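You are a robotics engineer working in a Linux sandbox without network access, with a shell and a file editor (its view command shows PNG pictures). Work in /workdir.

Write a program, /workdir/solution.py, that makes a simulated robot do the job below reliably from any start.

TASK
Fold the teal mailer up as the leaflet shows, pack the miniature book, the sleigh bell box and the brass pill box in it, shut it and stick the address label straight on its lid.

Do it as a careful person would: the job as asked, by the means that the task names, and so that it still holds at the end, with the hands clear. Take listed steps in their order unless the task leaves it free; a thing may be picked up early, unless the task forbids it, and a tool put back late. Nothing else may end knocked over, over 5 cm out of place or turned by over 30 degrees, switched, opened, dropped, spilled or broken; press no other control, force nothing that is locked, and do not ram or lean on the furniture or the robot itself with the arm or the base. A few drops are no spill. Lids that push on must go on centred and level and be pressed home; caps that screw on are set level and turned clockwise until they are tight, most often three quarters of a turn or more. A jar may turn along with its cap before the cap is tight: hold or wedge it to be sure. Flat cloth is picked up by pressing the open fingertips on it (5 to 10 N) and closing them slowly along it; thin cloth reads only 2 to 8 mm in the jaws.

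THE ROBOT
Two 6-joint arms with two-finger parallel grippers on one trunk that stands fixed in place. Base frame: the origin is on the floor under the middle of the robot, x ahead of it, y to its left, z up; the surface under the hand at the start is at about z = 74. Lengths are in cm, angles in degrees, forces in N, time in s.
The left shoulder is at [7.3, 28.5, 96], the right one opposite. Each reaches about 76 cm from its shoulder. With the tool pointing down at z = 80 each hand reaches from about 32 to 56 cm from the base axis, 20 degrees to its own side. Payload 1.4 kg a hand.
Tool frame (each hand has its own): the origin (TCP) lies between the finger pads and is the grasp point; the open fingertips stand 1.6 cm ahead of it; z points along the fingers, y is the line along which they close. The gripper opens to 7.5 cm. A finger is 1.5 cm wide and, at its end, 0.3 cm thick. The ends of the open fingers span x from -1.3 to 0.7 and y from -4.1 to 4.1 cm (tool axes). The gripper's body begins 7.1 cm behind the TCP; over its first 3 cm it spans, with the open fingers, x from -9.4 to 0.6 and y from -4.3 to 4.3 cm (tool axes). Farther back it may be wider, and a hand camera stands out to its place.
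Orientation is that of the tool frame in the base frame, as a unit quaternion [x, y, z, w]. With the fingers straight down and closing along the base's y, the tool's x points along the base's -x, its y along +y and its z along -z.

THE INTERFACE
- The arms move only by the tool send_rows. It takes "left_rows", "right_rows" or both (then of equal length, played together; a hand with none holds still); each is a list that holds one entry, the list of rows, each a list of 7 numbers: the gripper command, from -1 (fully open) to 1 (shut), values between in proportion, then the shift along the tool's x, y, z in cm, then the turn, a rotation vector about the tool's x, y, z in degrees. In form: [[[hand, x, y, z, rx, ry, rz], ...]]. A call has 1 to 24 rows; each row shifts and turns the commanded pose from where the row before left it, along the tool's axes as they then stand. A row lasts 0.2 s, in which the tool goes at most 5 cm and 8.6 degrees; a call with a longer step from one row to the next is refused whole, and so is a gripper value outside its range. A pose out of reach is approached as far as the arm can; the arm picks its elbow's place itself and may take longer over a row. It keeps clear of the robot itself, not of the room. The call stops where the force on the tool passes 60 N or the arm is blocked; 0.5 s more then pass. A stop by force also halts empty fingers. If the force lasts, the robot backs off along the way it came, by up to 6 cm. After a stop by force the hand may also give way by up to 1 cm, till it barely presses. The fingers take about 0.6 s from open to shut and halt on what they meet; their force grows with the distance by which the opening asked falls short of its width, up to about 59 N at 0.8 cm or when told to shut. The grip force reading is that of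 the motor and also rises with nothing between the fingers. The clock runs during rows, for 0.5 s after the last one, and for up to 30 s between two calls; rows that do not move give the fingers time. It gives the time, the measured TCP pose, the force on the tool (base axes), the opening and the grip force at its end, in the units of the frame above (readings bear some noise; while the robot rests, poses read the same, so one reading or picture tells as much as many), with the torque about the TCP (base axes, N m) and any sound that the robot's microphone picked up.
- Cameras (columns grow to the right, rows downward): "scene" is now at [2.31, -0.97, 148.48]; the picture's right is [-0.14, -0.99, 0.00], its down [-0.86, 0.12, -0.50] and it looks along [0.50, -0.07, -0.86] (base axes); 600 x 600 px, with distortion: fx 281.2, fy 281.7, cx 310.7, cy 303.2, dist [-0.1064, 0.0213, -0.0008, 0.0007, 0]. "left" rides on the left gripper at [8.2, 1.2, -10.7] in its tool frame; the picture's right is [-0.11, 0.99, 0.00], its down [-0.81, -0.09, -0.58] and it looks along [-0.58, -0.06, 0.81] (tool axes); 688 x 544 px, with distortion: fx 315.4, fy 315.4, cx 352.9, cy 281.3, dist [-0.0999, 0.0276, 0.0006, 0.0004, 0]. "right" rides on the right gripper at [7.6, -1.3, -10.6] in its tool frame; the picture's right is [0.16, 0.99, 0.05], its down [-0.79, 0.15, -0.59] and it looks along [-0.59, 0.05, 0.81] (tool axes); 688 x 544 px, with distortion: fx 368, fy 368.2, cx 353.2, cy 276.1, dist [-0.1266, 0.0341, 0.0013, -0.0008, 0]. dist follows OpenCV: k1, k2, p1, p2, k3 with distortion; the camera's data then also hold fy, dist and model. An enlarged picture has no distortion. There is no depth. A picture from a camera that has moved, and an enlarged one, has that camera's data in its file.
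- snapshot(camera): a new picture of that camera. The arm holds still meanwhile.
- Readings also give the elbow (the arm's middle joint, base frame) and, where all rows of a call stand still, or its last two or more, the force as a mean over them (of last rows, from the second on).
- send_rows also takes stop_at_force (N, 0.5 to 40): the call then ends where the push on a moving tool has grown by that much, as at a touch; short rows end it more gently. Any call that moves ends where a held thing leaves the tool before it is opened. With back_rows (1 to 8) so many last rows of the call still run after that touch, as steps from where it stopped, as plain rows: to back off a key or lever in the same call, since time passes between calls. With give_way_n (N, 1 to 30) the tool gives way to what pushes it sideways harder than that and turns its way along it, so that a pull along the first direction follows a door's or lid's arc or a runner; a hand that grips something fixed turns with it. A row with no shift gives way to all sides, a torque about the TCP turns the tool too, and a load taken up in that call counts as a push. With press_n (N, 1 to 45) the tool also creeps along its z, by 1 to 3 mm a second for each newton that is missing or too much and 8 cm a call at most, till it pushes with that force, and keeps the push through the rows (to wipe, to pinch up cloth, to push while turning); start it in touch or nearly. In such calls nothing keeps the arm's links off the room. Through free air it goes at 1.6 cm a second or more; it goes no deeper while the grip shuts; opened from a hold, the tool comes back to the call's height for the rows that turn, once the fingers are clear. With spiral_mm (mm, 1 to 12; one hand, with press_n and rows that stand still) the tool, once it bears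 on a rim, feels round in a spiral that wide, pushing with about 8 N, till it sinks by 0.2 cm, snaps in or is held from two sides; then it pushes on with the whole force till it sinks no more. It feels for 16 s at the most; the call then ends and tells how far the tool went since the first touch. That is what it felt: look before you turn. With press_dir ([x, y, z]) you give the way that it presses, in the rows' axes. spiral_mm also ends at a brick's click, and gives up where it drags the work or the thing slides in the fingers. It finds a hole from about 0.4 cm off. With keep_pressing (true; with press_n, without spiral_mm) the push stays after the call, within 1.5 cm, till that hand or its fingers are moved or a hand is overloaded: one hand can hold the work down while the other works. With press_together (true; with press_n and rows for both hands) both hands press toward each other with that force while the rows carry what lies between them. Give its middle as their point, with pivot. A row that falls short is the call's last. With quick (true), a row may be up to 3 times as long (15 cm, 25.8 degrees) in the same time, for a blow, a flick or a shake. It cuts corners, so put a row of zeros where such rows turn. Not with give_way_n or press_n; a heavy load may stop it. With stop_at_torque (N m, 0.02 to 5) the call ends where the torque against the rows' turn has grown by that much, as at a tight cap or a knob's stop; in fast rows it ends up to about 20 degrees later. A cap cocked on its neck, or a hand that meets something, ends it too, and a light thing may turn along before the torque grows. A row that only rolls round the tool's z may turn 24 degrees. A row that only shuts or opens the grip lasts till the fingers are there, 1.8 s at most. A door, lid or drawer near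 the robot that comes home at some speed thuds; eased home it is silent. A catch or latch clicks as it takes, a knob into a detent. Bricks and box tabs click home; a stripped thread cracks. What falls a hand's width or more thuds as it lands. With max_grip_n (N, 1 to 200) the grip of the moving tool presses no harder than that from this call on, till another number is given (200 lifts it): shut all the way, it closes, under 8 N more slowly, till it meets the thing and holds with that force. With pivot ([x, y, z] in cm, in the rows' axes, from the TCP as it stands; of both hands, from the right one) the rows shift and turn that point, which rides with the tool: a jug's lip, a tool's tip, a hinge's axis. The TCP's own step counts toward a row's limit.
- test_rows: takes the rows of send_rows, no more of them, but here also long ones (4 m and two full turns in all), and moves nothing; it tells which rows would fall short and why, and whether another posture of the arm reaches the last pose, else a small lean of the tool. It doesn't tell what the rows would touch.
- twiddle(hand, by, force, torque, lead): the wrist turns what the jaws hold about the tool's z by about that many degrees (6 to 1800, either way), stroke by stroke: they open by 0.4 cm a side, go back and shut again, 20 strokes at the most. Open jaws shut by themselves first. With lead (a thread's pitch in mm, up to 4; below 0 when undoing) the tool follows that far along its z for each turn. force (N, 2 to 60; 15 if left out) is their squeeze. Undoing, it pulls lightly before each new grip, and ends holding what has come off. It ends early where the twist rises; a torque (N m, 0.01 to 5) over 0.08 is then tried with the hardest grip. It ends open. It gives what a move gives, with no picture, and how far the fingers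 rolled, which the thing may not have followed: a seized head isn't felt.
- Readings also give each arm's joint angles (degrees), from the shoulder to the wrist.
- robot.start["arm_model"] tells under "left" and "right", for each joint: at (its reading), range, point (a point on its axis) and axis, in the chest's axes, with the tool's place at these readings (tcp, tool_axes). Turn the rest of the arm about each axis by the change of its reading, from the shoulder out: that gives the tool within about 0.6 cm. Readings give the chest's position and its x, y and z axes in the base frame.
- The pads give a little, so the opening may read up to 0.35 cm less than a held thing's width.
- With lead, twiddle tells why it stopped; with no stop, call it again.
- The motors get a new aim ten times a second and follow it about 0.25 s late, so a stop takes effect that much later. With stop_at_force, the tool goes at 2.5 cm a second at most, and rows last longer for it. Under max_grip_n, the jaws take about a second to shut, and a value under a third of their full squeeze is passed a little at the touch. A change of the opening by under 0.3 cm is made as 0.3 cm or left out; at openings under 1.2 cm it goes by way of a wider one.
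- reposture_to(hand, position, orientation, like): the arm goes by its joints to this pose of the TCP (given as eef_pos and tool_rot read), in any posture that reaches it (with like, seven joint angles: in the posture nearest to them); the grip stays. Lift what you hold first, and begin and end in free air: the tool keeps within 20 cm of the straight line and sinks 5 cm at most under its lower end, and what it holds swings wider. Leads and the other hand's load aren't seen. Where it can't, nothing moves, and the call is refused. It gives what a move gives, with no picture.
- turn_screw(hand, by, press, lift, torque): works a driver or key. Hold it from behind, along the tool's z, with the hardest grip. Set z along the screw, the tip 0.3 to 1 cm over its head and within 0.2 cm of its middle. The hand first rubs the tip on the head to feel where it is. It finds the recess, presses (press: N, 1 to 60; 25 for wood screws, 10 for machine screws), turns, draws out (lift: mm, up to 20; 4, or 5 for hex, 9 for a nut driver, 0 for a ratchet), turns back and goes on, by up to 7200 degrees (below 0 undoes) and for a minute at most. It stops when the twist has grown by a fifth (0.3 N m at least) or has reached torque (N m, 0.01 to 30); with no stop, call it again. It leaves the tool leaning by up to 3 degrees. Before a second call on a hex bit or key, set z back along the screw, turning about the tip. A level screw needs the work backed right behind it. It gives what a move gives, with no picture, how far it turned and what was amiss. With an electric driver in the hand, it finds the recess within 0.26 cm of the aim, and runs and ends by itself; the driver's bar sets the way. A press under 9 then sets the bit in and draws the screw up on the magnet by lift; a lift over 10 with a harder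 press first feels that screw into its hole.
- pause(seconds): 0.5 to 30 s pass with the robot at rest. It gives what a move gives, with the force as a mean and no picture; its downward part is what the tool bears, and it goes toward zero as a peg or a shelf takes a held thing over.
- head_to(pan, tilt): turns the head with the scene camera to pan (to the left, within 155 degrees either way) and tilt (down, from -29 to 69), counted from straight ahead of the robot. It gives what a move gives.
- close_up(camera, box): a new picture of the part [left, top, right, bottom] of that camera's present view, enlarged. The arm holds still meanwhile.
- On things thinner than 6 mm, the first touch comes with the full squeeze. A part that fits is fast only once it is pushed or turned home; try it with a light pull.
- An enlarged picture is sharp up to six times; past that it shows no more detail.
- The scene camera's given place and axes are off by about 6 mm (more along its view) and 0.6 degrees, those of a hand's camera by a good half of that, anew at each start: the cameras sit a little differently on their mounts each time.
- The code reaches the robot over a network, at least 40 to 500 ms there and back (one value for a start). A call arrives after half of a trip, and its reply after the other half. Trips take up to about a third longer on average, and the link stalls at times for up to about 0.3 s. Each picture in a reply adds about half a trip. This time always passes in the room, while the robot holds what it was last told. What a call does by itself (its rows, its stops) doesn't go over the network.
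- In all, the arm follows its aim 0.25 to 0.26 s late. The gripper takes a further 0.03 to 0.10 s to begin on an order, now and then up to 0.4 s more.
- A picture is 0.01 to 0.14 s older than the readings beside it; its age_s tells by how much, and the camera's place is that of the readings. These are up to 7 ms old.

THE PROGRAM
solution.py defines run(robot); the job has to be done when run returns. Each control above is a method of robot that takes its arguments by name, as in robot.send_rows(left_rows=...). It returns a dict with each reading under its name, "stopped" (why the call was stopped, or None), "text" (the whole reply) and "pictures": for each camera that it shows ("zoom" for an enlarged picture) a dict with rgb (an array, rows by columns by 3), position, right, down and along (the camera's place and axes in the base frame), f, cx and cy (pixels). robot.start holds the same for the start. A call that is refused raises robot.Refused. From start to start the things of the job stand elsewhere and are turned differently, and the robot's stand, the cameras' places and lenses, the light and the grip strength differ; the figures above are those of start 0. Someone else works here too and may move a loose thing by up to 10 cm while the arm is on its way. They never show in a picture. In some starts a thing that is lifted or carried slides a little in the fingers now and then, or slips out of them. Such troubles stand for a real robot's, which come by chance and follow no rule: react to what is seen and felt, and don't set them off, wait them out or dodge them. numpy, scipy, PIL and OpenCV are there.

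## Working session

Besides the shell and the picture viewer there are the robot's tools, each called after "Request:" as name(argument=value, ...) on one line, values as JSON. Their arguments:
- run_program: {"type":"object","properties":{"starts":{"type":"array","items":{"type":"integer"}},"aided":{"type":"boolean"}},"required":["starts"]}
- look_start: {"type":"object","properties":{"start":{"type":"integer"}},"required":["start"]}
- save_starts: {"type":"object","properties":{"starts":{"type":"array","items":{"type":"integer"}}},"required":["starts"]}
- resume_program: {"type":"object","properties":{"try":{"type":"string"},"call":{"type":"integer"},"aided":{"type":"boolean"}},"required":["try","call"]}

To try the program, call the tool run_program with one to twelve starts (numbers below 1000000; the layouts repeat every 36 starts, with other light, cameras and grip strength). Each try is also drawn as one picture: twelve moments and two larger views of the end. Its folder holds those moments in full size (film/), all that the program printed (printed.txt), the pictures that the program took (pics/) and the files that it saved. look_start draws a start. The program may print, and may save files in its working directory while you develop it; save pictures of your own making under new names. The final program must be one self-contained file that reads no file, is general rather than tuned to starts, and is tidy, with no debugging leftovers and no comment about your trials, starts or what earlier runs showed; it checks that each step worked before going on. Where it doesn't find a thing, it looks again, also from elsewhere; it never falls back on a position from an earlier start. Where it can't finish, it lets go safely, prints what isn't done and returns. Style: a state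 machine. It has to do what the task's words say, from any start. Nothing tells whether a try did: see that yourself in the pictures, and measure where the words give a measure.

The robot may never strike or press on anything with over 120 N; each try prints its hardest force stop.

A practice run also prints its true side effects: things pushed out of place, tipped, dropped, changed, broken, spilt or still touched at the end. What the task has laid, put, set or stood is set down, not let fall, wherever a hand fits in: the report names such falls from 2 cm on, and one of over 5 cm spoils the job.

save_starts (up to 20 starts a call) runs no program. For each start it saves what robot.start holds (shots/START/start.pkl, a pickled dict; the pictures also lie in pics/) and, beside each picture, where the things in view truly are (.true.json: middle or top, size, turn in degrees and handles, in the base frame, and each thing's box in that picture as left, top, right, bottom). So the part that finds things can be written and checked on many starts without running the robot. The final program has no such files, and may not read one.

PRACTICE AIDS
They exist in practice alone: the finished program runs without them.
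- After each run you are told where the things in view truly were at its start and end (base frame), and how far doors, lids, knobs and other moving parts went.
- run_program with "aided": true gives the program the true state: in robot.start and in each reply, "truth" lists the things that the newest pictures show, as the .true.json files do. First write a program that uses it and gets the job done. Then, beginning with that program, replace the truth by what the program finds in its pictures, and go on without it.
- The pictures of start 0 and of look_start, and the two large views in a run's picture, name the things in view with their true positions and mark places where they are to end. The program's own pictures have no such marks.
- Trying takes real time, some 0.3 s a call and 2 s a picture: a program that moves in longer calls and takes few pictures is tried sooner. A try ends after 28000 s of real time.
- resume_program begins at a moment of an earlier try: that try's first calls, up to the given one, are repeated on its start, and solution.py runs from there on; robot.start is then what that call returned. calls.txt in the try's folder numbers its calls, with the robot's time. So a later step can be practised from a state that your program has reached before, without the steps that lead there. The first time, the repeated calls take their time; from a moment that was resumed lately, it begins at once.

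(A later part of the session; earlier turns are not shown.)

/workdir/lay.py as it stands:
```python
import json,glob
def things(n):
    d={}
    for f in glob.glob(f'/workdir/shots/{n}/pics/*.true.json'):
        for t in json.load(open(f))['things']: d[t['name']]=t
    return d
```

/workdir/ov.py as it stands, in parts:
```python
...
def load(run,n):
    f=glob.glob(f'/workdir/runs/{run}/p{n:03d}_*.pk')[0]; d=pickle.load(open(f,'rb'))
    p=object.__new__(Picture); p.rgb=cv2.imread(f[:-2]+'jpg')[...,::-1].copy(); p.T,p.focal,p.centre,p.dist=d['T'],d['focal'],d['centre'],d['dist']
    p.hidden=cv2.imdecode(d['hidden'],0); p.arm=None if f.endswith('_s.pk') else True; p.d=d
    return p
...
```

```bash
cd /workdir && cat lx; ./lx 123_start133 255 300 230; echo; ./lx 123_start161 245 272 230; echo; ./lx 123_start137 233 260 230
```

```text
#!/bin/bash
# lx run_start [from [to [width]]] : compact log by call numbers
cd /workdir; awk -v a=${2:-0} -v b=${3:-9999} '{n=substr($1,2)+0} n>=a && n<=b' runs/$1/log.txt | grep -v ' miss \[' | grep -vE 'LOOK \[[^]]*\] [-0-9.]+  [0-9]|anchor' | sed -E 's/\| true.*@/@/; s/ +/ /g; s/\[ /[/g' | cut -c1-${4:-150}
[255] shut 1.63 0.26
[256] shut 0.26 0.26
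[264] sight right 392 372 [0.06 -0.21 -0.03] [0. -0.04 -0.01]
[266] pin before 8 | [2.7 -0.9 0.4] [-0.8 0.7 -2.8] 5.03
[267] pin before 26.0 | [2.6 -1.2 0.1] [-0.9 1. -10.8] 5.03
[268] pinned | [3.3 -1.7 -0.7] [0.1 0.3 -26.1] 5.03
[272] ear [40. -12. 98.] -0.2 front=75 back=72 FEl=166 @40.9,4.5,-99 | [-5.9 -4.5 1.6] [1.1 -0.5 -0.2] 0.0
[274] way left 0.79 [-7. 0. 8.] [-7. 0. 8.]
[277] TEXT ['the left wrist leant on something, up to 12 N']
[278] ear [22. -35. 120.] 0.7 front=75 back=59 FEl=98 BEl=123 @41.6,3.3,-107 | [-6. 5.9 1.9] [-1.2 -2.2 0.6] 0.0
[284] LOOK [41.9 3.2] -106.8 front=75 back=60 FEl=99 BEl=71 546/593 back:4/16 @41.6,3.3,-107
[285] STATE fold the left ears in 1
[286] LOOK [41.9 3.2] -106.8 FEl=99 BEl=71 544/597 @41.6,3.3,-107
[287] goal [44.69 3.79] -99.0
[291] shut 1.05 0.26
[292] shut 0.26 0.26
[300] sight right 386 365 [0.07 -0.13 -0.01] [0.01 -0.02 -0. ]

[245] STATE fold the left ears in 
[246] LOOK [43. 3.3] -89.9 FEl=-2 BEl=-0 548/582 @42.9,3.4,-90
[247] goal [42.97 3.34] -90.0
[251] sight right 438 421 [0.11 -0.14 -0.02] [0.02 -0.02 0. ]
[253] pin before 8 | [2.5 -0.8 0.3] [-0.5 0.7 -2.3] 4.95
[254] pin before 26.0 | [2.5 -1. 0.2] [-0.7 1. -10.6] 4.98
[255] pinned | [3.1 -1.6 -0.9] [0.1 -0.1 -25.3] 4.98
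[259] ear [40. -12. 98.] 2.5 front=77 back=71 FEl=166 @43.0,3.5,-90 | [-6. -4.5 1.5] [1.7 -0.3 -0.5] 0.0
[262] TEXT ['the left forearm leant on something, up to 6 N']
[263] TEXT ['the left forearm leant on something, up to 5 N']
[265] ear [35. 5. 0.] 2.2 front=76 back=70 FEl=98 BEl=155 @43.0,3.5,-90 | [-6.1 4.5 1.5] [2.7 2.4 -0.2] 0.0
[271] LOOK [43. 3.4] -89.9 front=76 back=71 FEl=99 BEl=91 540/586 back:1/16 @43.0,3.5,-90
[272] STATE make room for the right side 

[233] STATE fold the left ears in 
[234] LOOK [41.8 -0.1] -93.7 FEl=-1 BEl=0 547/567 @41.5,-0.6,-93
[235] goal [41.8 -0.4] -90.0
[239] sight right 430 402 [0.16 -0.28 -0.04] [0.02 -0.05 -0.01]
[241] pin before 8 | [2.3 -0.7 0.4] [-0.3 0.7 -2.3] 5.05
[242] pin before 26.0 | [2.3 -0.9 0.1] [-0.2 1.2 -10.3] 5.05
[243] pinned | [2.6 -1.8 -0.9] [0.6 -0. -24.4] 5.05
[243] way left 0.89 [-7. 0. 8.] [-7. 0. 8.]
[247] ear [40. -12. 98.] 1.5 front=72 back=69 FEl=167 FEr=99 @41.8,-0.8,-94 | [-6.2 -4.4 1.5] [1.7 -0.8 -0.7] 0.0
[251] TEXT ['the left forearm leant on something, up to 4 N']
[253] ear [35. 5. 45.] 2.2 front=72 back=71 FEl=98 BEl=152 FEr=99 @41.8,-0.8,-94 | [-5.9 4.7 1.6] [0.8 0.7 -0. ] 0.0
[259] LOOK [42.2 -0.3] -93.8 front=72 back=71 FEl=100 BEl=90 500/528 back:2/5 @41.8,-0.9,-94
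[260] STATE make room for the right side 
```

```bash
cd /workdir && cat src/d_rig.py; cat zs.py
```

```text
# ---- Arms and their moves --------------------------------------------------------------------------------------------

class Trouble(Exception):
    """A step of the job cannot be carried out."""


OPEN = 7.5
FRICTION_LAG = np.array([0.14, 0.33, 0.27, 0.2, 0.3, 0.3])
JOINT_STIFFNESS = np.array([78.0, 78.0, 78.0, 11.0, 11.0, 11.0])
# Spots of the hand in its tool frame.
TIP, FLANK, PALM = np.array([(0.1, 0.0, 1.6), (-1.6, 0.0, 0.9), (0.6, 0.0, -7.1)])
MID_POSTURE = np.array([0.0, 30.0, 100.0, 35.0, 0.0, 0.0])
# Spreads of an arm's errors: joint zeros, gains and bends, swivel play, link lengths, base, camera aim.
ARM_SPREAD = np.repeat([2.5, 0.25, 0.2, 0.15, 0.23, 0.9, 0.8, 0.3], [6, 6, 6, 1, 4, 3, 3, 3])


class Boxes:
    """Obstacles, each given by a frame and the corners that it bounds."""

    def __init__(self, boxes):
        self.frames = np.array([inv(frame) for frame, _ in boxes])
        self.low, self.high = (np.array([[bound(corners, 0)] for _, corners in boxes]) for bound in (np.min, np.max))

    def gaps(self, points):
        """Each point's distance from the nearest box, negative inside."""
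        local = points @ self.frames[:, :3, :3].transpose(0, 2, 1) + self.frames[:, None, :3, 3]
        beyond = np.maximum(self.low - local, local - self.high)
        return (np.linalg.norm(np.maximum(beyond, 0), axis=2) + np.minimum(beyond.max(2), 0)).min(0)


CHEST = Boxes([(np.eye(4), block((-12, 15), (-42, 42), (79, 84))), (np.eye(4), block((-12, 10), (-7, 7), (84, 150))),
               *((pose(p=(6, y, 84)), block((-5, 5), (-5, 5), (0, 16))) for y in (-30, 30))])
# Shifts of the hand at the start and at the end of a swing.
DETOURS = sorted(product((0 * Z, 8 * Z, 15 * Z, 8 * X, 8 * Z - 7 * X), repeat=2), key=lambda pair: np.abs(pair).sum())

# A hand's pose, its opening (None keeps it) and the force in newtons that its fingertips exert there.
Station = namedtuple("Station", "pose opening push", defaults=(None, (0.0, 0.0, 0.0)))


class Arm:
    """An arm's readings and command, and the calibration that links them to the hand's true pose."""

    def __init__(self, start, name):
        self.name, self.side = name, 1 if name == "right" else -1
        self.kinematics = Kinematics(start, name)
        self.read(start)
        self.command, self.grip, self.adrift = self.reading, self.opening, True
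        self.given_mount = inv(self.reading) @ Picture(start["pictures"][name]).T
        self.camera_at = self.given_mount[:3, 3]
        self.errors, self.lead = np.zeros(len(ARM_SPREAD)), np.zeros(6)
        self.sightings = []
        self.aim, self.push = self.pose(), np.zeros(3)

    def read(self, reply):
        self.reading = pose(Rotation.from_quat(reply[self.name + "_tool_rot"]).as_matrix(),
                            reply[self.name + "_eef_pos"])
        self.opening = reply[self.name + "_opening"]

    def mount(self):
        return pose(self.given_mount[:3, :3] @ turn(self.errors[29:], 1.0), self.camera_at)

    def model(self, q, play, slopes=False):
        """The true tool pose at these joint readings, and if asked how it changes with the errors."""
        e = self.errors
        swing = (q - MID_POSTURE - [35 * self.side, 0, 0, 0, 0, 0]) / [50, 50, 50, 50, 50, 80]
        T, points, axes = self.kinematics.chain(
            q + e[:6] + e[6:12] * swing + e[12:18] * swing ** 2 + np.eye(6)[0] * e[18] * play)
        links = np.diff(points[:5], axis=0) / self.kinematics.lengths[:, None]
        T = twist(e[23:29], points[0]) @ pose(p=e[19:23] @ links) @ T
        if not slopes:
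            return T
        camera = T @ self.mount()
        joints = np.c_[np.radians(np.cross(axes, camera[:3, 3] - points)), axes]
        base = np.c_[np.radians(np.cross(np.eye(3), camera[:3, 3] - points[0])), np.eye(3)]
        return T, np.vstack([joints, joints * swing[:, None], joints * swing[:, None] ** 2, joints[0] * play,
                             np.c_[links, 0 * links], np.eye(6)[:3], base,
                             np.c_[np.zeros((3, 3)), camera[:3, :3].T]]).T

    def play(self):
        return self.lead[0] / FRICTION_LAG[0]

    def at(self, q):
        return self.model(q, self.play())

    def pose(self):
        return self.at(self.kinematics.solve(self.reading)[0])

    def joints_for(self, T):
        """The joint readings at which the hand truly has this pose, and their spare range."""
        q, spare = self.kinematics.solve(T)
        for _ in range(3):
            q, spare = self.kinematics.solve(self.kinematics.chain(q + self.errors[:6])[0]
                                             @ inv(self.model(q, self.play())) @ T, self.errors[:6])
        return q, spare

    def within_reach(self, T, spot=TIP, spare=3.0, most=20):
        """The pose, leaned toward the shoulder and rolled about a spot of the hand as far as the joints need."""
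        point = apply(T, spot)
        axis = unit(np.cross(point - self.kinematics.base, Z))
        for lean in range(most):
            option = about(point, axis, lean) @ T
            q, left = self.joints_for(option)
            excess = abs(q[5]) + spare + 0.5 - self.kinematics.range[5, 1]
            if 0 < excess < 15:
                option = option @ about(spot, Z, -excess * np.sign(q[5]))
                left = self.joints_for(option)[1]
            if left >= spare:
                return option
        return T

    def give(self, q, spot=TIP):
        """By how many degrees each joint yields to a newton at a spot of the hand, along each axis."""
        T, points, axes = self.kinematics.chain(q)
        return np.degrees(np.cross(axes, apply(T, spot) - points) / 100 / JOINT_STIFFNESS[:, None])

    def pushing(self):
        """The force that the fingertips exert, from how far the joints lag behind their command."""
        q, wanted = (self.kinematics.solve(T)[0] for T in (self.reading, self.command))
        return np.linalg.lstsq(self.give(q), wanted - self.lead - q, rcond=None)[0]

    def solids(self):
        """Convex hulls around the arm; the first five, the gripper, show in its own camera."""
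        T, half = self.pose(), self.opening / 2
        parts = [block((-9.7, 0.9), (-4.6, 4.6), (-10.5, -6.8))]
        for s in (-1, 1):
            parts += [np.vstack([block((-0.6, 0.8), (half - 0.15, half + 0.45), (1.75,)),
                                 block((-6.5, 0.9), (half - 0.15, half + 2.2), (-4.4,))]) * [1, s, 1],
                      block((-9.6, 0.9), (half - 0.15, half + 2.4), (-7, -4.2)) * [1, s, 1]]
        parts += [block((-8, -1), (-3.5, 3.5), (-20, -10)),
                  np.vstack([block((-1, 0), (-1.2, 1.2), (-13, -10)),
                             self.camera_at + block((-2, 3), (-2.3, 2.3), (-3.5, 1))])]
        joints, cube = self.kinematics.chain(self.kinematics.solve(T)[0])[1], block(*[(-4, 4)] * 3)
        return [apply(T, part) for part in parts] + [np.vstack([a + cube, b + cube])
                                                     for a, b in zip(joints[1:4], joints[2:5])]

    def gaps(self, q, opening, obstacles):
        """About how many cm a posture keeps from the joints' ends, and each part from the chest and obstacles."""
        def balls(T, joints):
            return np.vstack([joints[2:5], (joints[2] + joints[3]) / 2, apply(T, parts)])

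        parts = np.vstack([self.camera_at, block((-8, -4.4, -1), (-3.5, 3.5), (-8,)),
                           *(block((x,), (-opening / 2, opening / 2), (z,)) for x, z in ((-1.5, -3), (0, 1)))])
        radii = np.repeat([4, 2, 0.6], [4, 9, 2])
        true = balls(self.at(q), self.kinematics.chain(q + self.errors[:6])[1])
        chest = np.minimum(CHEST.gaps(true), CHEST.gaps(balls(*self.kinematics.chain(q)[:2]))) - 1.5
        nearest = np.minimum(obstacles.gaps(true), chest)
        return np.r_[((self.kinematics.range - q[:, None]) * [-1, 1]).min() / 3, nearest - radii]

    def room(self, T, obstacles):
        """The least of those gaps at a pose, the fingers' apart."""
        q, spare = self.joints_for(T)
        return min(spare / 3, self.gaps(q, OPEN, obstacles)[:-4].min())

    def camera_room(self, station):
        """How far the camera keeps from the chest in the pose that is commanded to get a station's push."""
        q = self.joints_for(station.pose)[0]
        return CHEST.gaps(apply(self.kinematics.chain(q + self.give(q) @ station.push)[0], [self.camera_at]))[0] - 4

    def way(self, end, opening, obstacles, speed):
        """Postures, a row apart, that lead to an end posture directly or else by the freest detour."""
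        start, best = self.joints_for(self.aim)[0], None
        wanted = np.minimum(np.minimum(self.gaps(start, opening, obstacles), self.gaps(end, opening, obstacles)), 2.5)
        for first, last in DETOURS:
            marks = [start, *(self.joints_for(pose(p=shift) @ self.at(q))[0]
                              for shift, q in ((first, start), (last, end)) if np.any(shift)), end]
            postures = []
            for a, b in zip(marks, marks[1:]):
                poses = [self.at(q) for q in np.linspace(a, b, 5)]
                rows = 4 * max(max(np.divide(apart(A, B), (0.2 * speed, 7.6))) for A, B in zip(poses, poses[1:]))
                postures += [*np.linspace(a, b, max(1, math.ceil(rows)) + 1)[1:]]
            lack = max((wanted - self.gaps(q, opening, obstacles)).max() for q in postures)
            if best is None or lack < best[0] - 0.3:
                best = lack, postures
            if best[0] < 0.6:
                break
        log('way', self.name, best[0], first, last) if best[0] > .6 else 0
        return best[1]

    def calibrate(self):
        """Fits the errors to the camera poses that were measured against the mailer."""
        for _ in range(5):
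            H, g = np.diag(ARM_SPREAD ** -2.0), -self.errors / ARM_SPREAD ** 2
            for q, play, seen, spread in self.sightings:
                T, J = self.model(q, play, slopes=True)
                camera = T @ self.mount()
                miss = np.r_[seen[:3, 3] - camera[:3, 3], rotvec(seen @ inv(camera))]
                weight = np.linalg.inv(spread + 0.08 ** 2 * np.eye(6))
                H, g = H + J.T @ weight @ J, g + J.T @ weight @ miss
            self.errors = self.errors + np.linalg.solve(H, g)


class Rig:
    """Moves the hands along paths of true poses and takes pictures."""

    def __init__(self, robot):
        self.robot = robot
        self.left, self.right = (Arm(robot.start, name) for name in HANDS)
        self.arms = {-1: self.left, 1: self.right}
        self.scene_mount = np.eye(4)
        self.clicks = 0

    def take(self, reply):
        for arm in self.arms.values():
            arm.read(reply)
        self.clicks += reply["text"].count("click")
        return reply

    def wait(self, seconds=0.5):
        self.take(self.robot.pause(seconds=seconds))

    def move(self, paths, speed=10.0, bearing=TIP, **options):
        """Leads hands through their stations or plain poses, all in step; bearing is the spot that pushes."""
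        tracks = {arm: [Station(arm.aim, arm.grip, arm.push)] for arm in paths}
        for stations in zip(*paths.values()):
            legs = {}
            for arm, station in zip(paths, stations):
                start, (T, opening, push) = tracks[arm][-1], station if isinstance(station, tuple) else Station(station)
                legs[arm] = (start, Station(T, start.opening if opening is None else opening, np.array(push, float)))
            rows = max(max(np.divide((*apart(a.pose, b.pose), np.linalg.norm(a.push - b.push)),
                                     (0.2 * speed, min(7.0, 2.5 + 0.5 * speed), 2.5))) for a, b in legs.values())
            rows = max(1, math.ceil(rows - 0.02))
            for arm, (a, b) in legs.items():
                tracks[arm] += [Station(between(a.pose, b.pose, share), a.opening + share * (b.opening - a.opening),
                                        a.push + share * (b.push - a.push)) for share in np.arange(1, rows + 1) / rows]
        return self.follow({arm: track[1:] for arm, track in tracks.items()}, bearing, **options)

    def follow(self, tracks, bearing=TIP, **options):
        """Sends tracks of stations that lie a row apart, once all of them are known to be within reach."""
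        tracks = {arm: [Station(arm.within_reach(T), *rest) for T, *rest in track] for arm, track in tracks.items()}
        joints = {arm: [arm.joints_for(T) for T, _, _ in [Station(arm.aim)] + track] for arm, track in tracks.items()}
        for arm, postures in joints.items():
            worst = min(postures[1:], key=lambda posture: posture[1])
            if worst[1] < 0.5:
                raise Trouble(f"the {arm.name} hand cannot reach along its path (joints {worst[0].round()})")
        first = 0
        while first < len(next(iter(tracks.values()))):
            rows = {arm.name + "_rows": [[self.row(arm, track[k], joints[arm][k][0], joints[arm][k + 1][0], bearing)
                                          for k in range(first, min(first + 24, len(track)))]]
                    for arm, track in tracks.items()}
            idle = {arm: arm.reading for arm in self.arms.values() if arm not in tracks}
            reply = self.take(self.robot.send_rows(**rows, **options))
            # A thing that leaves the fingers, or a pose that is barely missed, only interrupts the move.
            hitch = re.search(r"row (\d+).*(held thing left|short by 0\.\d cm and [0-3]\.)", reply["text"])
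            first += int(hitch[1]) if hitch else 24
            if reply["stopped"] or "out of reach" in reply["text"]:
                # A stop sets the commanded poses of both hands to the measured ones.
                for arm in self.arms.values() if reply["stopped"] else tracks:
                    arm.command, arm.adrift = idle.get(arm, arm.reading), True
                    if not hitch:
                        arm.aim, arm.push = arm.pose(), np.zeros(3)
                if not hitch:
                    raise Trouble(f"a move was cut short ({reply['stopped'] or 'out of reach'})")
                for arm in idle:
                    self.follow({arm: [Station(arm.aim, arm.grip, arm.push)] * 2})

    def anchor(self, arm):
        """Gives a resting arm its commanded pose anew, since a stopped call leaves that pose in doubt."""
        self.take(self.robot.reposture_to(hand=arm.name, position=arm.command[:3, 3].tolist(),
                                          orientation=Rotation.from_matrix(arm.command[:3, :3]).as_quat().tolist()))
        arm.adrift = False

    @staticmethod
    def row(arm, station, before, after, bearing):
        """The row for one step; each joint's command leads by what friction and the push hold it back."""
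        arm.aim, arm.grip, arm.push = station
        arm.lead = np.clip(arm.lead + after - before, -FRICTION_LAG, FRICTION_LAG)
        command = arm.kinematics.chain(after + arm.lead + arm.give(after, bearing) @ arm.push)[0]
        step = inv(arm.command) @ command
        shift, spin = step[:3, 3], rotvec(step)
        share = 1 / max(1.0, np.linalg.norm(shift) / 4.9, np.linalg.norm(spin) / 8.5)
        arm.command = arm.command @ pose(turn(spin, share), shift * share)
        return [float(v) for v in (np.clip(1 - 2 * arm.grip / OPEN, -1, 1), *shift * share, *spin * share)]

    def picture(self, arm=None, box=None):
        """A picture from a hand's camera or the head's, with the camera's calibrated pose."""
        name = arm.name if arm else "scene"
        if box is None:
            picture = Picture(self.robot.snapshot(camera=name)["pictures"][name])
        else:
            picture = Picture(self.robot.close_up(camera=name, box=[int(v) for v in box])["pictures"]["zoom"])
        picture.arm = arm
        if arm:
            arm.reading = picture.T @ inv(arm.given_mount)
            picture.T = arm.pose() @ arm.mount()
        else:
            picture.T = picture.T @ self.scene_mount
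        for other in self.arms.values():
            picture.hide(other.solids()[:5] if other is arm else other.solids())
        return picture
import sys,glob,os
from mont import mont
run,a,b,n=sys.argv[1],int(sys.argv[2]),int(sys.argv[3]),int(sys.argv[4])
kinds=sys.argv[5].split(',') if len(sys.argv)>5 else ['zoom']
fs=sorted((int(os.path.basename(f).split('_')[0]),f) for k in kinds for f in glob.glob(f'runs/{run}/pics/*_{k}.png'))
fs=[x for x in fs if a<=x[0]<=b]
import numpy as np,cv2
if len(fs)>n: fs=[fs[int(round(i))] for i in np.linspace(0,len(fs)-1,n)]
cols=6 if len(fs)>16 else 4 if len(fs)>6 else 3 if len(fs)>4 else 2
h=1500//cols
ims=[]
for k,f in fs:
    i=cv2.imread(f); s=h/max(i.shape[:2]); i=cv2.resize(i,None,fx=s,fy=s,interpolation=cv2.INTER_AREA)
    cv2.putText(i,str(k),(4,18),0,0.6,(0,255,255),2); ims.append(i)
mont(ims,cols)
```

```bash
cd /workdir && grep -n "CARTON\|def find_carton" -A0 src/*.py; sed -n '/^def find_carton/,/^def /p' src/e_vision.py; sed -n '/^CARTON/,+2p' src/*.py; for s in 133 161 137; do grep "'tray'" runs/123_start$s/log.txt | cut -c1-260; done; python3 - <<'E'
import pickle,glob
for s in (133,161,137):
    f=sorted(glob.glob(f'runs/123_start{s}/p00*_s.pk'))[0]
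    for t in pickle.load(open(f,'rb'))['truth']:
        if 'carton' in t['name']: print(s,{k:v for k,v in t.items() if k not in('box',)})
E
ls runs/123_start161/p26*; cat src/b_arm.py
```

```text
src/e_vision.py:328:CARTON = np.vstack([block((-8.4, 8.4), (-6.4, 6.4), (0,)), block((-8.8, 8.8), (-6.8, 6.8), (12.2,))])
--
src/e_vision.py:382:def find_carton(picture, near):
--
src/e_vision.py:385:    rough, _ = match_sketch(picture, brown, [(1.0, CARTON)], near, 24, 0.6, range(0, 180, 15))
src/e_vision.py:386:    return match_sketch(picture, brown, [(1.0, CARTON)], rough, 4, 0.3, range(0, 180, 5))
--
src/f_job.py:157:            self.fixtures["carton"] = T, CARTON
def find_carton(picture, near):
    """The pose of the open brown carton, and how well it matches."""
    brown = coloured(picture, BROWN)
    rough, _ = match_sketch(picture, brown, [(1.0, CARTON)], near, 24, 0.6, range(0, 180, 15))
    return match_sketch(picture, brown, [(1.0, CARTON)], rough, 4, 0.3, range(0, 180, 5))
CARTON = np.vstack([block((-8.4, 8.4), (-6.4, 6.4), (0,)), block((-8.8, 8.8), (-6.8, 6.8), (12.2,))])


[8] {'tray': (array([ 41.2, -33. ]), 15), 'carton': (array([54.6, 36.4]), -170)} 0.73 [(41.4, -33.1, 73.8, -166.0, 0)]
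[8] {'tray': (array([ 43.9, -35.4]), 75), 'carton': (array([65.5, 40.2]), 110)} 0.73 [(43.7, -35.4, 74.3, -105.0, 0)]
[8] {'tray': (array([ 53.5, -39.5]), 25), 'carton': (array([66.8, 37.5]), 110)} 0.63 [(52.9, -39.4, 74.6, 27.0, 0)]
133 {'name': 'mailing carton right flap', 'centre': [45.6, 35.1, 82.5], 'handles': [[45.3, 35.1, 85.0]], 'moves': 'turns', 'axis': [0.16, -0.99, 0.0], 'pivot': [45.8, 35.2, 79.4], 'now': 5.0, 'shut_open': [-90.0, 60.0]}
133 {'name': 'mailing carton front flap', 'centre': [52.9, 42.9, 82.9], 'handles': [[52.8, 43.2, 85.4]], 'moves': 'turns', 'axis': [-0.99, -0.16, 0.0], 'pivot': [52.9, 42.6, 79.9], 'now': 6.0, 'shut_open': [-90.0, 60.0]}
133 {'name': 'mailing carton back flap', 'centre': [55.0, 30.1, 82.9], 'handles': [[55.0, 30.0, 85.4]], 'moves': 'turns', 'axis': [0.99, 0.16, 0.0], 'pivot': [54.9, 30.4, 79.9], 'now': 4.0, 'shut_open': [-90.0, 60.0]}
133 {'name': 'mailing carton', 'centre': [53.9, 36.5, 76.3], 'size': [16.8, 12.8, 6.2], 'yaw': -171.0, 'tilt': 0, 'foot_top_z': [73.2, 79.4]}
133 {'name': 'mailing carton left flap', 'centre': [62.4, 37.9, 82.5], 'handles': [[62.7, 37.9, 85.0]], 'moves': 'turns', 'axis': [-0.16, 0.99, 0.0], 'pivot': [62.0, 37.8, 79.4], 'now': 7.0, 'shut_open': [-90.0, 60.0]}
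161 {'name': 'mailing carton front flap', 'centre': [59.0, 38.2, 83.5], 'handles': [[58.8, 38.1, 85.9]], 'moves': 'turns', 'axis': [0.28, -0.96, 0.0], 'pivot': [59.3, 38.2, 80.5], 'now': 6.0, 'shut_open': [-90.0, 60.0]}
161 {'name': 'mailing carton left flap', 'centre': [62.9, 48.2, 83.1], 'handles': [[62.8, 48.5, 85.6]], 'moves': 'turns', 'axis': [-0.96, -0.28, 0.0], 'pivot': [63.0, 47.9, 80.0], 'now': 7.0, 'shut_open': [-90.0, 60.0]}
137 {'name': 'mailing carton back flap', 'centre': [59.8, 34.7, 83.7], 'handles': [[59.7, 34.7, 86.1]], 'moves': 'turns', 'axis': [0.39, -0.92, 0.0], 'pivot': [60.0, 34.8, 80.6], 'now': 4.0, 'shut_open': [-90.0, 60.0]}
137 {'name': 'mailing carton right flap', 'centre': [62.5, 45.0, 83.3], 'handles': [[62.4, 45.2, 85.8]], 'moves': 'turns', 'axis': [-0.92, -0.39, 0.0], 'pivot': [62.6, 44.8, 80.2], 'now': 5.0, 'shut_open': [-90.0, 60.0]}
runs/123_start161/p265_s.jpg
runs/123_start161/p265_s.pk


# ---- Kinematics ------------------------------------------------------------------------------------------------------

DOWN = np.diag([-1.0, 1.0, -1.0])


class Kinematics:
    """One arm's chain (a swivel, three pitch joints, a side tilt, a roll), sized from the robot's model."""

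    def __init__(self, start, hand):
        model = start["arm_model"][hand]
        used = [i for i, (low, high) in enumerate(model["range"]) if high > low]
        points = np.array(model["point"])[used] + start["chest position"]
        at, tilt_axis = np.array(model["at"])[used], unit(model["axis"][used[4]])
        self.range = np.array(model["range"])[used]
        self.range[4] -= self.range[4].mean()
        self.base = np.r_[points[0, :2], points[1, 2]]
        wrist = points[4] + tilt_axis * ((points[3] - points[4]) @ tilt_axis)
        self.lengths = np.linalg.norm(np.diff([self.base, *points[1:4], wrist], axis=0), axis=1)
        self.crook = np.degrees(np.arccos(unit(points[3] - points[2])[2])) - at[1] - at[2]
        self.wrist = np.array(model["tool_axes"]) @ (wrist - model["tcp"] - start["chest position"])

    def chain(self, q):
        """The tool's pose, and a point and the direction of each joint's axis."""
        swivel = turn(Z, q[0])
        pitches = np.radians([90, q[1], q[1] + q[2] + self.crook, q[1] + q[2] + q[3]])
        links = self.lengths[:, None] * (np.outer(np.sin(pitches), swivel[:, 0]) + np.outer(np.cos(pitches), Z))
        joints = self.base + np.cumsum(links, axis=0)
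        R = swivel @ turn(Y, q[1] + q[2] + q[3]) @ turn(X, q[4])
        axes = np.array([Z, swivel[:, 1], swivel[:, 1], swivel[:, 1], R[:, 0], R[:, 2]])
        R = R @ turn(Z, q[5])
        return pose(R, joints[3] - R @ self.wrist), np.array([self.base, *joints, joints[3]]), axes

    def solve(self, T, zeros=0.0):
        """Joint angles for a pose, and their least distance from a joint's end (negative out of reach)."""
        wrist = apply(T, self.wrist) - self.base
        swivel = math.degrees(math.atan2(wrist[1], wrist[0]))
        R = turn(Z, -swivel) @ T[:3, :3]
        pitch = math.pi - math.atan2(R[0, 2], -R[2, 2])
        tilt = -math.asin(max(-1.0, min(1.0, R[1, 2])))
        roll = math.atan2(R[1, 0], R[1, 1])
        offset, upper, fore, neck = self.lengths
        out = math.hypot(wrist[0], wrist[1]) - offset - neck * math.sin(pitch)
        up = wrist[2] - neck * math.cos(pitch)
        stretch = (out * out + up * up - upper * upper - fore * fore) / (2 * upper * fore)
        elbow = math.acos(max(-1.0, min(1.0, stretch)))
        shoulder = math.atan2(out, up) - math.atan2(fore * math.sin(elbow), upper + fore * math.cos(elbow))
        elbow -= math.radians(self.crook)
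        q = np.r_[swivel, np.degrees([shoulder, elbow, pitch - shoulder - elbow, tilt, roll])] - zeros
        spare = min((q - self.range[:, 0]).min(), (self.range[:, 1] - q).min(), 200 * (1 - abs(stretch)))
        return q, spare
```

```bash
cd /workdir && python3 mont.py 3 500 runs/123_start161/p265_s.jpg runs/123_start137/p253_s.jpg runs/123_start133/p278_s.jpg; ls runs/123_start161 | head -20; cat src/z_dev.py src/y_try.py; cat build.sh
```

```text
calls.txt
ck007.pkl
ck009.pkl
ck042.pkl
ck075.pkl
ck103.pkl
ck131.pkl
ck157.pkl
ck180.pkl
ck182.pkl
ck218.pkl
ck245.pkl
ck272.pkl
ck274.pkl
ck292.pkl
ck335.pkl
ck362.pkl
ck373.pkl
ck390.pkl
ck430.pkl


import pickle, traceback, time, glob
np.set_printoptions(precision=2, suppress=True, linewidth=220)
LOG = None
def log(*a):
    global LOG
    if LOG is None: LOG = open('log.txt', 'w')
    print(f'[{Spy.n}]', *[round(float(x), 2) if isinstance(x, (float, np.floating)) else x for x in a], file=LOG, flush=True)
SHORT = {'front wall': 'front', 'back wall': 'back', 'lid': 'lid', 'tuck flap': 'tuck'}
for _w, _s in (('left', -1), ('right', 1)):
    SHORT.update({f'{_w} outer wall': ('outer', _s), f'{_w} wall top': ('top', _s), f'{_w} inner wall': ('inner', _s), f'{_w} front ear': ('front ear', _s), f'{_w} back ear': ('back ear', _s), f'{_w} lid wing': ('wing', _s)})
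def nm(n): return n if isinstance(n, str) else {'outer': 'O', 'top': 'T', 'inner': 'I', 'front ear': 'FE', 'back ear': 'BE', 'wing': 'W'}[n[0]] + 'l r'[n[1] + 1]
def fmt(a, least=.9): return ' '.join(f'{nm(n)}={a[n]:.0f}' for n in NAMES if n in a and abs(a[n]) > least)
def truth_text():
    a, m = parse(Spy.truth)
    return fmt({k: v for k, v in a.items() if abs(v - 90) > (7 if 'ear' in k[0] else 6 if k[0] in ('top', 'inner') else 4) or k in ('lid', 'tuck') or k[0] == 'wing'}, 2.5) + (f" @{m['centre'][0]},{m['centre'][1]},{m['yaw']:.0f}" + f" tilt{m['tilt']}" * (m['tilt'] > 0) if m else '')
def parse(truth):
    a, m = {}, None
    for t in truth or []:
        if t['name'][12:] in SHORT and t['name'].startswith('teal'): a[SHORT[t['name'][12:]]] = t['now']
        if t['name'] == 'teal mailer': m = t
    return a, m
class Spy:
    n = 0; truth = None; still = False
    def __init__(s, robot): s.r = robot; s.start = robot.start; s.Refused = robot.Refused
    def __getattr__(s, name):
        def f(**k):
            r = getattr(s.r, name)(**k); Spy.n += 1
            if r['pictures']:
                Spy.truth = (Spy.truth if Spy.still else []) + (r.get('truth') or [])
            Spy.still = bool(r['pictures'])
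            extra = [l for l in r['text'].splitlines() if not l.startswith(('left_', 'right_', 'clock', 'chest', 'head pan', 'stops so far', 'left joints allow', 'right joints allow'))]
            if extra and not r['pictures']: log('TEXT', extra)
            return r
        return f
_pic = Rig.picture
def _picture(self, arm=None, box=None):
    p = _pic(self, arm, box); tag = f'p{Spy.n:03d}_{arm.name[0] if arm else "s"}'
    cv2.imwrite(tag + '.jpg', p.rgb[..., ::-1], [cv2.IMWRITE_JPEG_QUALITY, 97, cv2.IMWRITE_JPEG_SAMPLING_FACTOR, cv2.IMWRITE_JPEG_SAMPLING_FACTOR_444])
    m = JOB.mailer
    pickle.dump(dict(T=p.T, focal=p.focal, centre=p.centre, dist=p.dist, hidden=cv2.imencode('.png', p.hidden)[1], truth=Spy.truth, M=m and (m.T, dict(m.angles)), hands={a.side: (a.pose(), a.opening) for a in self.arms.values()}), open(tag + '.pk', 'wb'))
    return p
Rig.picture = _picture
def plain(o):
    if type(o).__module__ == Arm.__module__ and not isinstance(o, type): return {'__c': type(o).__name__, **{k: plain(v) for k, v in vars(o).items() if k not in ('robot', 'teal', 'arm', 'arms', 'troubles')}}
    return o
def unplain(d):
    if isinstance(d, dict) and '__c' in d:
        o = object.__new__(globals()[d['__c']]); vars(o).update({k: unplain(v) for k, v in d.items() if k != '__c'}); return o
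    return d
def restore(path, robot):
    state, d = pickle.load(open(path, 'rb')); job = unplain(d)
    job.arms = job.rig.arms = {-1: job.rig.left, 1: job.rig.right}; job.rig.robot = robot; vars(job).setdefault('seated', set()); job.troubles = Trouble, getattr(robot, 'Refused', Trouble), ValueError
    return state, job
def run(robot):
    global JOB
    robot = Spy(robot)
    if robot.start.get('clock', 1) > 0:
        clock = lambda r: float(open(f'/workdir/runs/{r[0]}/calls.txt').readlines()[int(r[1]) - 1].split()[1])
        r = min([(x + '::').split(':') for x in RESUME.split()], key=lambda r: abs(clock(r) - robot.start['clock']))
        state, job = restore(f'/workdir/runs/{r[0]}/ck{int(r[1]):03d}.pkl', robot); Spy.n = int(r[1]); state, stop = r[2].replace('_', ' ') or FROM or state, r[3].replace('_', ' ') or STOP
    else:
        state, stop, job = None, STOP, Job(robot)
    JOB = job
    full = lambda n: n and next(k for k in job.states() if n in k)
    try:
        job.run(full(state), full(stop) or None)
        log('END cpu', time.process_time())
    except Exception:
        log('\n'.join(l for l in traceback.format_exc().splitlines() if l.strip(' ~^'))[-700:])


def _peek(self, tag, *arms):
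    self.overview()
    if PEEK: [self.rig.picture(arm) for arm in arms]
    self.feel(f'{tag} {truth_text()}', *arms[:1])
def _feel(self, tag, *arms):
    log(tag, *[x for a in arms for x in ('|', apply(inv(self.mailer.T) @ a.pose(), TIP).round(1), (self.mailer.T[:3, :3].T @ a.pushing()).round(1), a.opening)])
def _checkpoint(self, name):
    self.rig.wait(); pickle.dump((name, plain(self)), open(f'ck{Spy.n:03d}.pkl', 'wb'))
def true_of(name): return [(*t['centre'], t['yaw'], t['tilt']) for t in Spy.truth or [] if name in t['name']][-1:]
Job.peek, Job.feel, Job.checkpoint, PEEK = _peek, _feel, _checkpoint, False
#!/bin/bash
# build.sh ["run:call[:state[:stop]] ..." [state [stop]]]
cd /workdir
{ cat src/*.py; echo "RESUME, FROM, STOP = '$1', '$2', '$3'"; } > solution.py
python3 -c "import runpy;runpy.run_path('solution.py')"
```

View /workdir/pics/m.png

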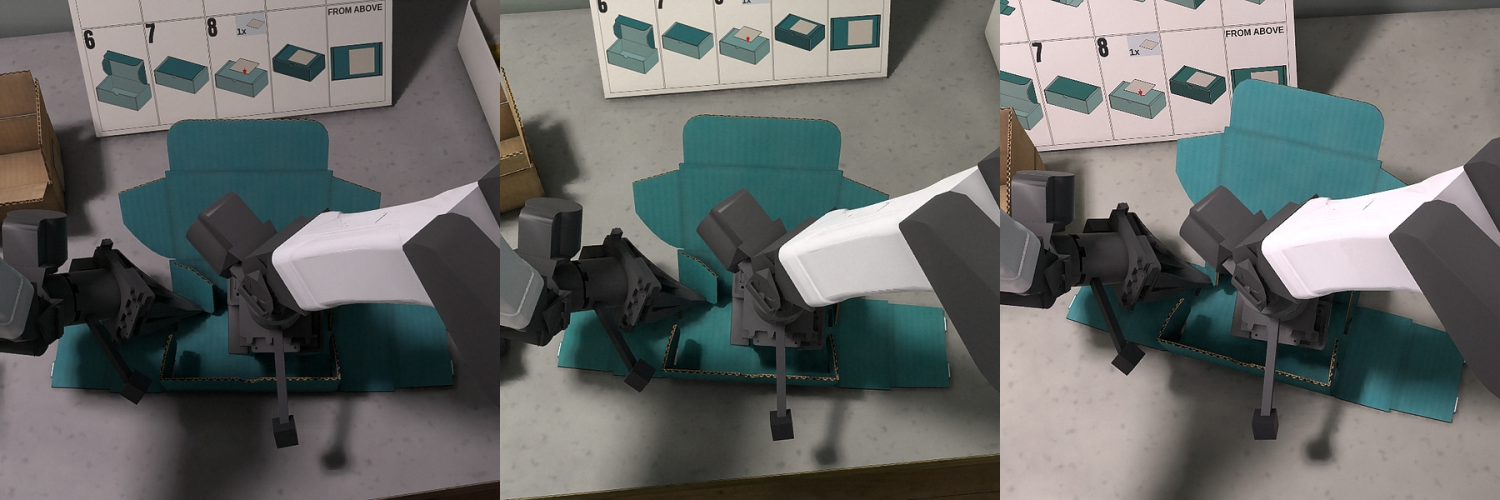

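```bash
cd /workdir && cat dry.py; cat all.py; sed -n 258,266p runs/123_start161/calls.txt | cut -c1-200; ls runs/123_start161/film runs/123_start161 | grep -v '^p[0-9]\|^ck' | head -30
```

```text
"""dry.py state[,state..] [x y yaw] [angles-dict] : kinematic dry run with clearances"""
import sys,pickle,numpy as np,traceback,types
from scipy.spatial.distance import cdist
S=types.ModuleType('S'); sys.modules['S']=S; exec(compile(open('/workdir/solution.py').read(),'solution.py','exec'),S.__dict__)
from S import *
st=pickle.load(open('/workdir/shots/15/start.pkl','rb'))
KIN={n:Kinematics(st,n) for n in HANDS}
def line(a,b,r,n): return [[*p,r] for p in np.linspace(a,b,n)]
def spheres(name,T,opening):
    out=[];tags=[]
    def add(tag,l): out.extend(l); tags.extend([tag]*len(l))
    for s in (-1,1):
        for d,w,t in ((.15,1.0,.25),(.8,1.6,.3),(1.6,2.2,.4),(2.3,2.8,.5),(3,3.4,.65),(4,4.5,1.0),(5,6,1.4),(6,8.5,1.8)):
            add('fing',line((.62-t/2,s*(opening+t)/2,1.6-d),(.62-w+t/2,s*(opening+t)/2,1.6-d),t/2,int(w)+1))
        add('carr',line((-.5,s*(opening/2+1),-6),(-8.3,s*(opening/2+1),-6),1.1,6))
    for y in (-3,-1,1,3): add('body',line((-.7,y,-8.2),(-8.1,y,-8.2),1.3,5))
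    add('motor',line((-4.4,0,-11),(-4.4,0,-16.6),3,4))
    cy=1.3 if name=='left' else -1.3
    add('stalk',line((-1,0,-11.5),(7,cy,-13),.9,6)); add('cam',[[8.8,cy,-11.7,1.9]])
    a=np.array(out); a[:,:3]=apply(T,a[:,:3]); out=list(a)
    q,_=KIN[name].solve(T); _,P,A=KIN[name].chain(q)
    add('j5',line(P[4],P[4]-A[4]*4.5,3,3)); add('neck',line(P[3],P[4]-A[4]*4,3,3)); add('fore',line(P[2],P[3],3.5,10)); add('upper',line(P[1]+.4*(P[2]-P[1]),P[2],3.5,6))
    return np.array(out),np.array(tags)
def clear(Ts,ops,real=True):
    sp={n:spheres(n,Ts[n],ops[n]) for n in HANDS}; (a,ta),(b,tb)=sp['left'],sp['right']
    D=cdist(a[:,:3],b[:,:3])-a[:,3:]-b[:,3]; i,j=np.unravel_index(D.argmin(),D.shape); r={'hh':(D[i,j],ta[i]+'/'+tb[j])}
    c=np.vstack([a,b]); t=np.r_[np.char.add('L',ta),np.char.add('R',tb)]
    d=np.linalg.norm(c[:,:3]-np.clip(c[:,:3],[-12,-42,79],[15,42,84]),axis=1)-c[:,3]; r['chest']=(d.min(),t[d.argmin()])
    nf=np.array([x[1:]!='fing' for x in t])
    r['joint']=min((KIN[n].solve(Ts[n])[1],n[0]+str(KIN[n].solve(Ts[n])[0].round().astype(int))) for n in HANDS)
    if not real: return r
    d=np.where(nf,c[:,2]-c[:,3]-74,99); r['table']=(d.min(),t[d.argmin()])
    best=(99,'')
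    m=S.JOB.mailer
    for name,P in zip(NAMES,m.places()):
        p=apply(inv(P),c[:,:3]); o=np.array(PANELS[name][3],np.float32)
        near=np.flatnonzero(nf&(abs(p[:,2]-.15)<c[:,3]+2))
        for k in near:
            d=np.hypot(max(0,-cv2.pointPolygonTest(o,(float(p[k,0]),float(p[k,1])),True)),p[k,2]-.15)-c[k,3]
            if d<best[0]: best=(d,t[k]+'/'+nm(name))
    r['card']=best
    return r
AIMS={n:[] for n in HANDS}; _row=Rig.row
def row(arm,*a):
    r=_row(arm,*a); AIMS[arm.name].append(arm.aim); return r
Rig.row=staticmethod(row)
class Fake:
    Refused=ValueError
    def __init__(s):
        s.start=st; s.T={n:pose(Rotation.from_quat(st[n+'_tool_rot']).as_matrix(),st[n+'_eef_pos']) for n in HANDS}; s.o={n:7.5 for n in HANDS}; s.t=0; s.quiet=False
    def reply(s):
        r={'text':'click'*2*(getattr(s,'least',0)>.5),'stopped':None,'pictures':{},'clock':s.t}
        for n in HANDS:
            arm=getattr(S.JOB.rig,n); T=arm.aim
            r.update({n+'_eef_pos':T[:3,3],n+'_tool_rot':Rotation.from_matrix(T[:3,:3]).as_quat(),n+'_opening':max(s.o[n],getattr(s,'least',.25)),n+'_contact_force':[0,0,0],n+'_gripper_force':0})
        return r
    def reposture_to(s,**k): return s.reply()
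    def pause(s,seconds): s.t+=seconds; return s.reply()
    def send_rows(s,left_rows=None,right_rows=None,**k):
        rows={n:r[0] for n,r in (('left',left_rows),('right',right_rows)) if r}; worst={}; N=len(next(iter(rows.values())))
        __import__('os').environ.get('ROWS') and print({n:(np.round(r,2)+0.).tolist() for n,r in rows.items()},k,file=open(__import__('os').environ['ROWS'],'a'))
        for i in range(N):
            for n in rows:
                r=rows[n][i]; s.T[n]=s.T[n]@pose(turn(r[4:],1),r[1:4]); s.o[n]=(1-r[0])*3.75
            if (N-1-i)%2==0:
              real={n:AIMS[n][i-N] if n in rows else getattr(S.JOB.rig,n).aim for n in HANDS}
              for k,v in [*clear(real,s.o).items(),*[(k,(v[0],'cmd '+v[1])) for k,v in clear(s.T,s.o,False).items()]]: worst[k]=min(worst.get(k,v),v)
        s.t+=N*.2+.7
        fr=[f for f in traceback.extract_stack() if f.filename=='solution.py' and f.name not in('move','follow','swing')]
        bad=' '.join(f'{k}={v[0]:.1f}({v[1]})' for k,v in worst.items() if v[0]<{'joint':8,'card':.3,'table':1}.get(k,2.5))
        if bad and not s.quiet: print('>'.join(f'{f.name}:{f.lineno}' for f in fr),bad)
        return s.reply()
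def setup(x=40,y=0,yaw=-90,angles={}):
    S.log=lambda *a:None; r=Fake(); j=S.JOB=Job(r); j.mailer=Mailer(pose(turn(Z,yaw),(x,y,74))); j.dry=True
    j.mailer.angles.update({n:v for n in NAMES for k,v in angles.items() if k in (nm(n),nm(n)[:-1])})
    r.quiet=True; j.rest(*j.arms.values()); r.quiet=False
    j.shut=lambda arm,st,f,speed=10:(j.rig.move({arm:st},speed),.3)[1]
    for f in ('peek','look','feel','sight'): setattr(j,f,lambda *a,**k:None)
    return j,r
if __name__=='__main__':
    a=sys.argv; j,r=setup(*map(float,a[2:5]),angles=eval('dict('+a[5]+')') if len(a)>5 else {})
    for s in a[1].split(','):
        print('--',s)
        try: eval('j.'+s+('' if '(' in s else '()'))
        except Trouble as e: print([f.lineno for f in traceback.extract_tb(e.__traceback__)][2:-1],e)
    print('time',round(r.t))
"""all.py layouts [first last] : kinematic run of the whole chain on the true layouts"""
from dry import *
import dry,grid
from lay import things
worst=grid.worst; _c=grid._clear
def clear3(Ts,ops,real=True):
    r=_c(Ts,ops,real)
    if real:
        for n in HANDS:
            a,t=spheres(n,Ts[n],ops[n])
            for k,b in S.JOB.fixtures.items():
                d=Boxes([b]).gaps(a[:,:3])-a[:,3]
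                if d.min()<r.get('fix',(99,))[0]: r['fix']=(d.min(),n[0]+t[d.argmin()]+'/'+k)
    return r
grid._clear=clear3
def world(n):
    T=things(n); M=T['teal mailer']; dz=74-(M['centre'][2]-.15)
    P=lambda t,z=None:pose(turn(Z,t['yaw']),(*t['centre'][:2],t['centre'][2]+dz if z is None else z))
    j,r=setup(*M['centre'][:2],M['yaw']); r.quiet=True
    s=pickle.load(open(f'shots/{n}/start.pkl','rb')); p=Picture(s['pictures']['scene']); z=74-dz
    for h in HANDS: p.hide(Arm(s,h).solids())
    if 'address label' in T: j.label=P(T['address label'])
    else: j.label=pose(p=dz*Z)@match_label(p,pose(p=(42,28,z+7.5)),36,.4,range(-180,1,10))[0]
    j.fixtures['feeder']=j.label,np.vstack([FEEDER,LABEL])
    if 'order tray' in T: t=T['order tray']; j.fixtures['tray']=P(t,74),block(*[(-a/2,a/2) for a in t['size'][:2]],(0,2.4))
    C,m=find_carton(p,pose(p=(64,34,z)))
    if m>.45: j.fixtures['carton']=pose(p=dz*Z)@C,CARTON
    K=pickle.load(open('cartons.pkl','rb'))
    if n in K: j.fixtures['carton']=K[n],CARTON
    for a in j.arms.values(): a.pushing=lambda a=a:a.push
    j.is_shut=lambda:(j.swing({j.rig.right: j.station((13.5,-2,5),sided(1,45,0,180),OPEN)}),j.withdraw(1))
    j.look=lambda ranges=(),slide=0,arms=():j.mailer.angles.update(front=88,back=88) if len(arms)==2 else None
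    j.look_at_side=lambda s:None; j.find_label=lambda p:True; j.rig.picture=lambda *a,**k:None
    return j,r
def peel(j):
    arm=j.rig.left; at=partial(j.on_label,j.label); j.plan_pinch([j.mailer.T]); j.swing({arm:at(-6,3,4.)})
    j.rig.move({arm:[at(-5,-1.8,4.),at(-3.2,-1.8,4.),at(-2.4,.3,4.),at(-1.8,.35),at(-4,9)]}); j.label_on_lid=lambda:j.mailer.T@ON_LID
W,E,R1,B=grid.W,grid.E,grid.R1,grid.B
AFTER={'crease the':dict(front=22),'raise the front':dict(front=82),"lid's wing":dict(Wr=27),'back wall':dict(W,Wr=5),'right ears':dict(FEr=92,BEr=92),'left ears in':dict(E,front=82,back=81),'right side up':dict(Or=40),'left side up':dict(Ol=40),'right side over':R1,'left side over':B,'right wing':dict(Wr=95),'left wing':dict(Wl=95),'tuck':dict(tuck=51),'lower':dict(lid=35)}
if __name__=='__main__':
  for n in eval(sys.argv[1]):
    j,r=world(n); st_=j.states(); out=[]; goals=[]; sw=[]; j.peek=lambda t,*a:sw.append(t[4:]) if 'ear' in str(t) else 0; S.log=lambda *a:goals.append(f'L{a[1]}') if a and str(a[0])=='wing lean' and a[1]<55 else 0
    for k,(name,state) in enumerate(st_.items()):
        if k<4: continue
        worst.clear(); e=''; r.least=.9 if 'side over' in name else .25
        moving=any(w in name for w in('ready','square','room','turn the'))
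        if moving or len(sys.argv)<3 or any(w in name for w in sys.argv[2].split(',')):
          try:
            if name=='pack the book': grid.stow(j)
            elif name.startswith('peel'): peel(j)
            elif not name.startswith('pack'): state.action()
          except Trouble as t:
            e=f'X{[f.lineno for f in traceback.extract_tb(t.__traceback__) if f.name not in("move","follow","swing","work","both")][-1]} '+str(t)[4]+str(t)[str(t).find('['):-1].replace('.','').replace('  ',' ')+' '
            w=dict(worst); j.rest(*j.arms.values()); worst.clear(); worst.update(w)
        e+=' '.join(f'{k}={v[0]:.1f}({v[1] if k!="joint" else v[1][0]}:{v[2]})' for k,v in worst.items() if v[0]<{'joint':0,'card':-1.1 if 'side over' in name else -.2 if name not in('lower the lid','shut the lid') else -2,'table':.3,'hh':2 if name!='shut the lid' else 1,'chest':2.2,'fix':(1.6 if 'ears' in name or 'carton' in str(v[1]) else .3) if 'peel' not in name else -.8}[k])
        if 'left ears in' in name: goals.append(f'E({j.mailer.T[0,3]:.0f},{j.mailer.T[1,3]:.0f},{rotvec(j.mailer.T)[2]:.0f}) {sw[-2:]}')
        if e and ('box to' not in name or len(sys.argv)<3): out.append(f'   {name[-16:]}: {e}')
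        for key,a in AFTER.items():
            if key in name and not moving: j.mailer.angles.update({m:v for m in NAMES for k,v in a.items() if k in (nm(m),nm(m)[:-1])})
        if moving: goals.append(f'({j.mailer.T[0,3]:.0f},{j.mailer.T[1,3]:.0f},{rotvec(j.mailer.T)[2]:.0f})')
    print(n,*goals); print('\n'.join(out),end='\n'*bool(out),flush=True)
258 455.8 s send_rows
259 455.9 s close_up
260 461.5 s pause
261 464.6 s send_rows
262 469.2 s send_rows
263 470.8 s send_rows
264 476.0 s send_rows
265 476.1 s close_up
266 481.7 s pause
runs/123_start161:
calls.txt
film
film.png
log.txt
pics
printed.txt
solution.py

runs/123_start161/film:
00_0s.png
01_36s.png
02_86s.png
03_139s.png
04_221s.png
05_361s.png
06_594s.png
07_737s.png
08_824s.png
09_923s.png
10_1135s.png
11_1306s.png
```

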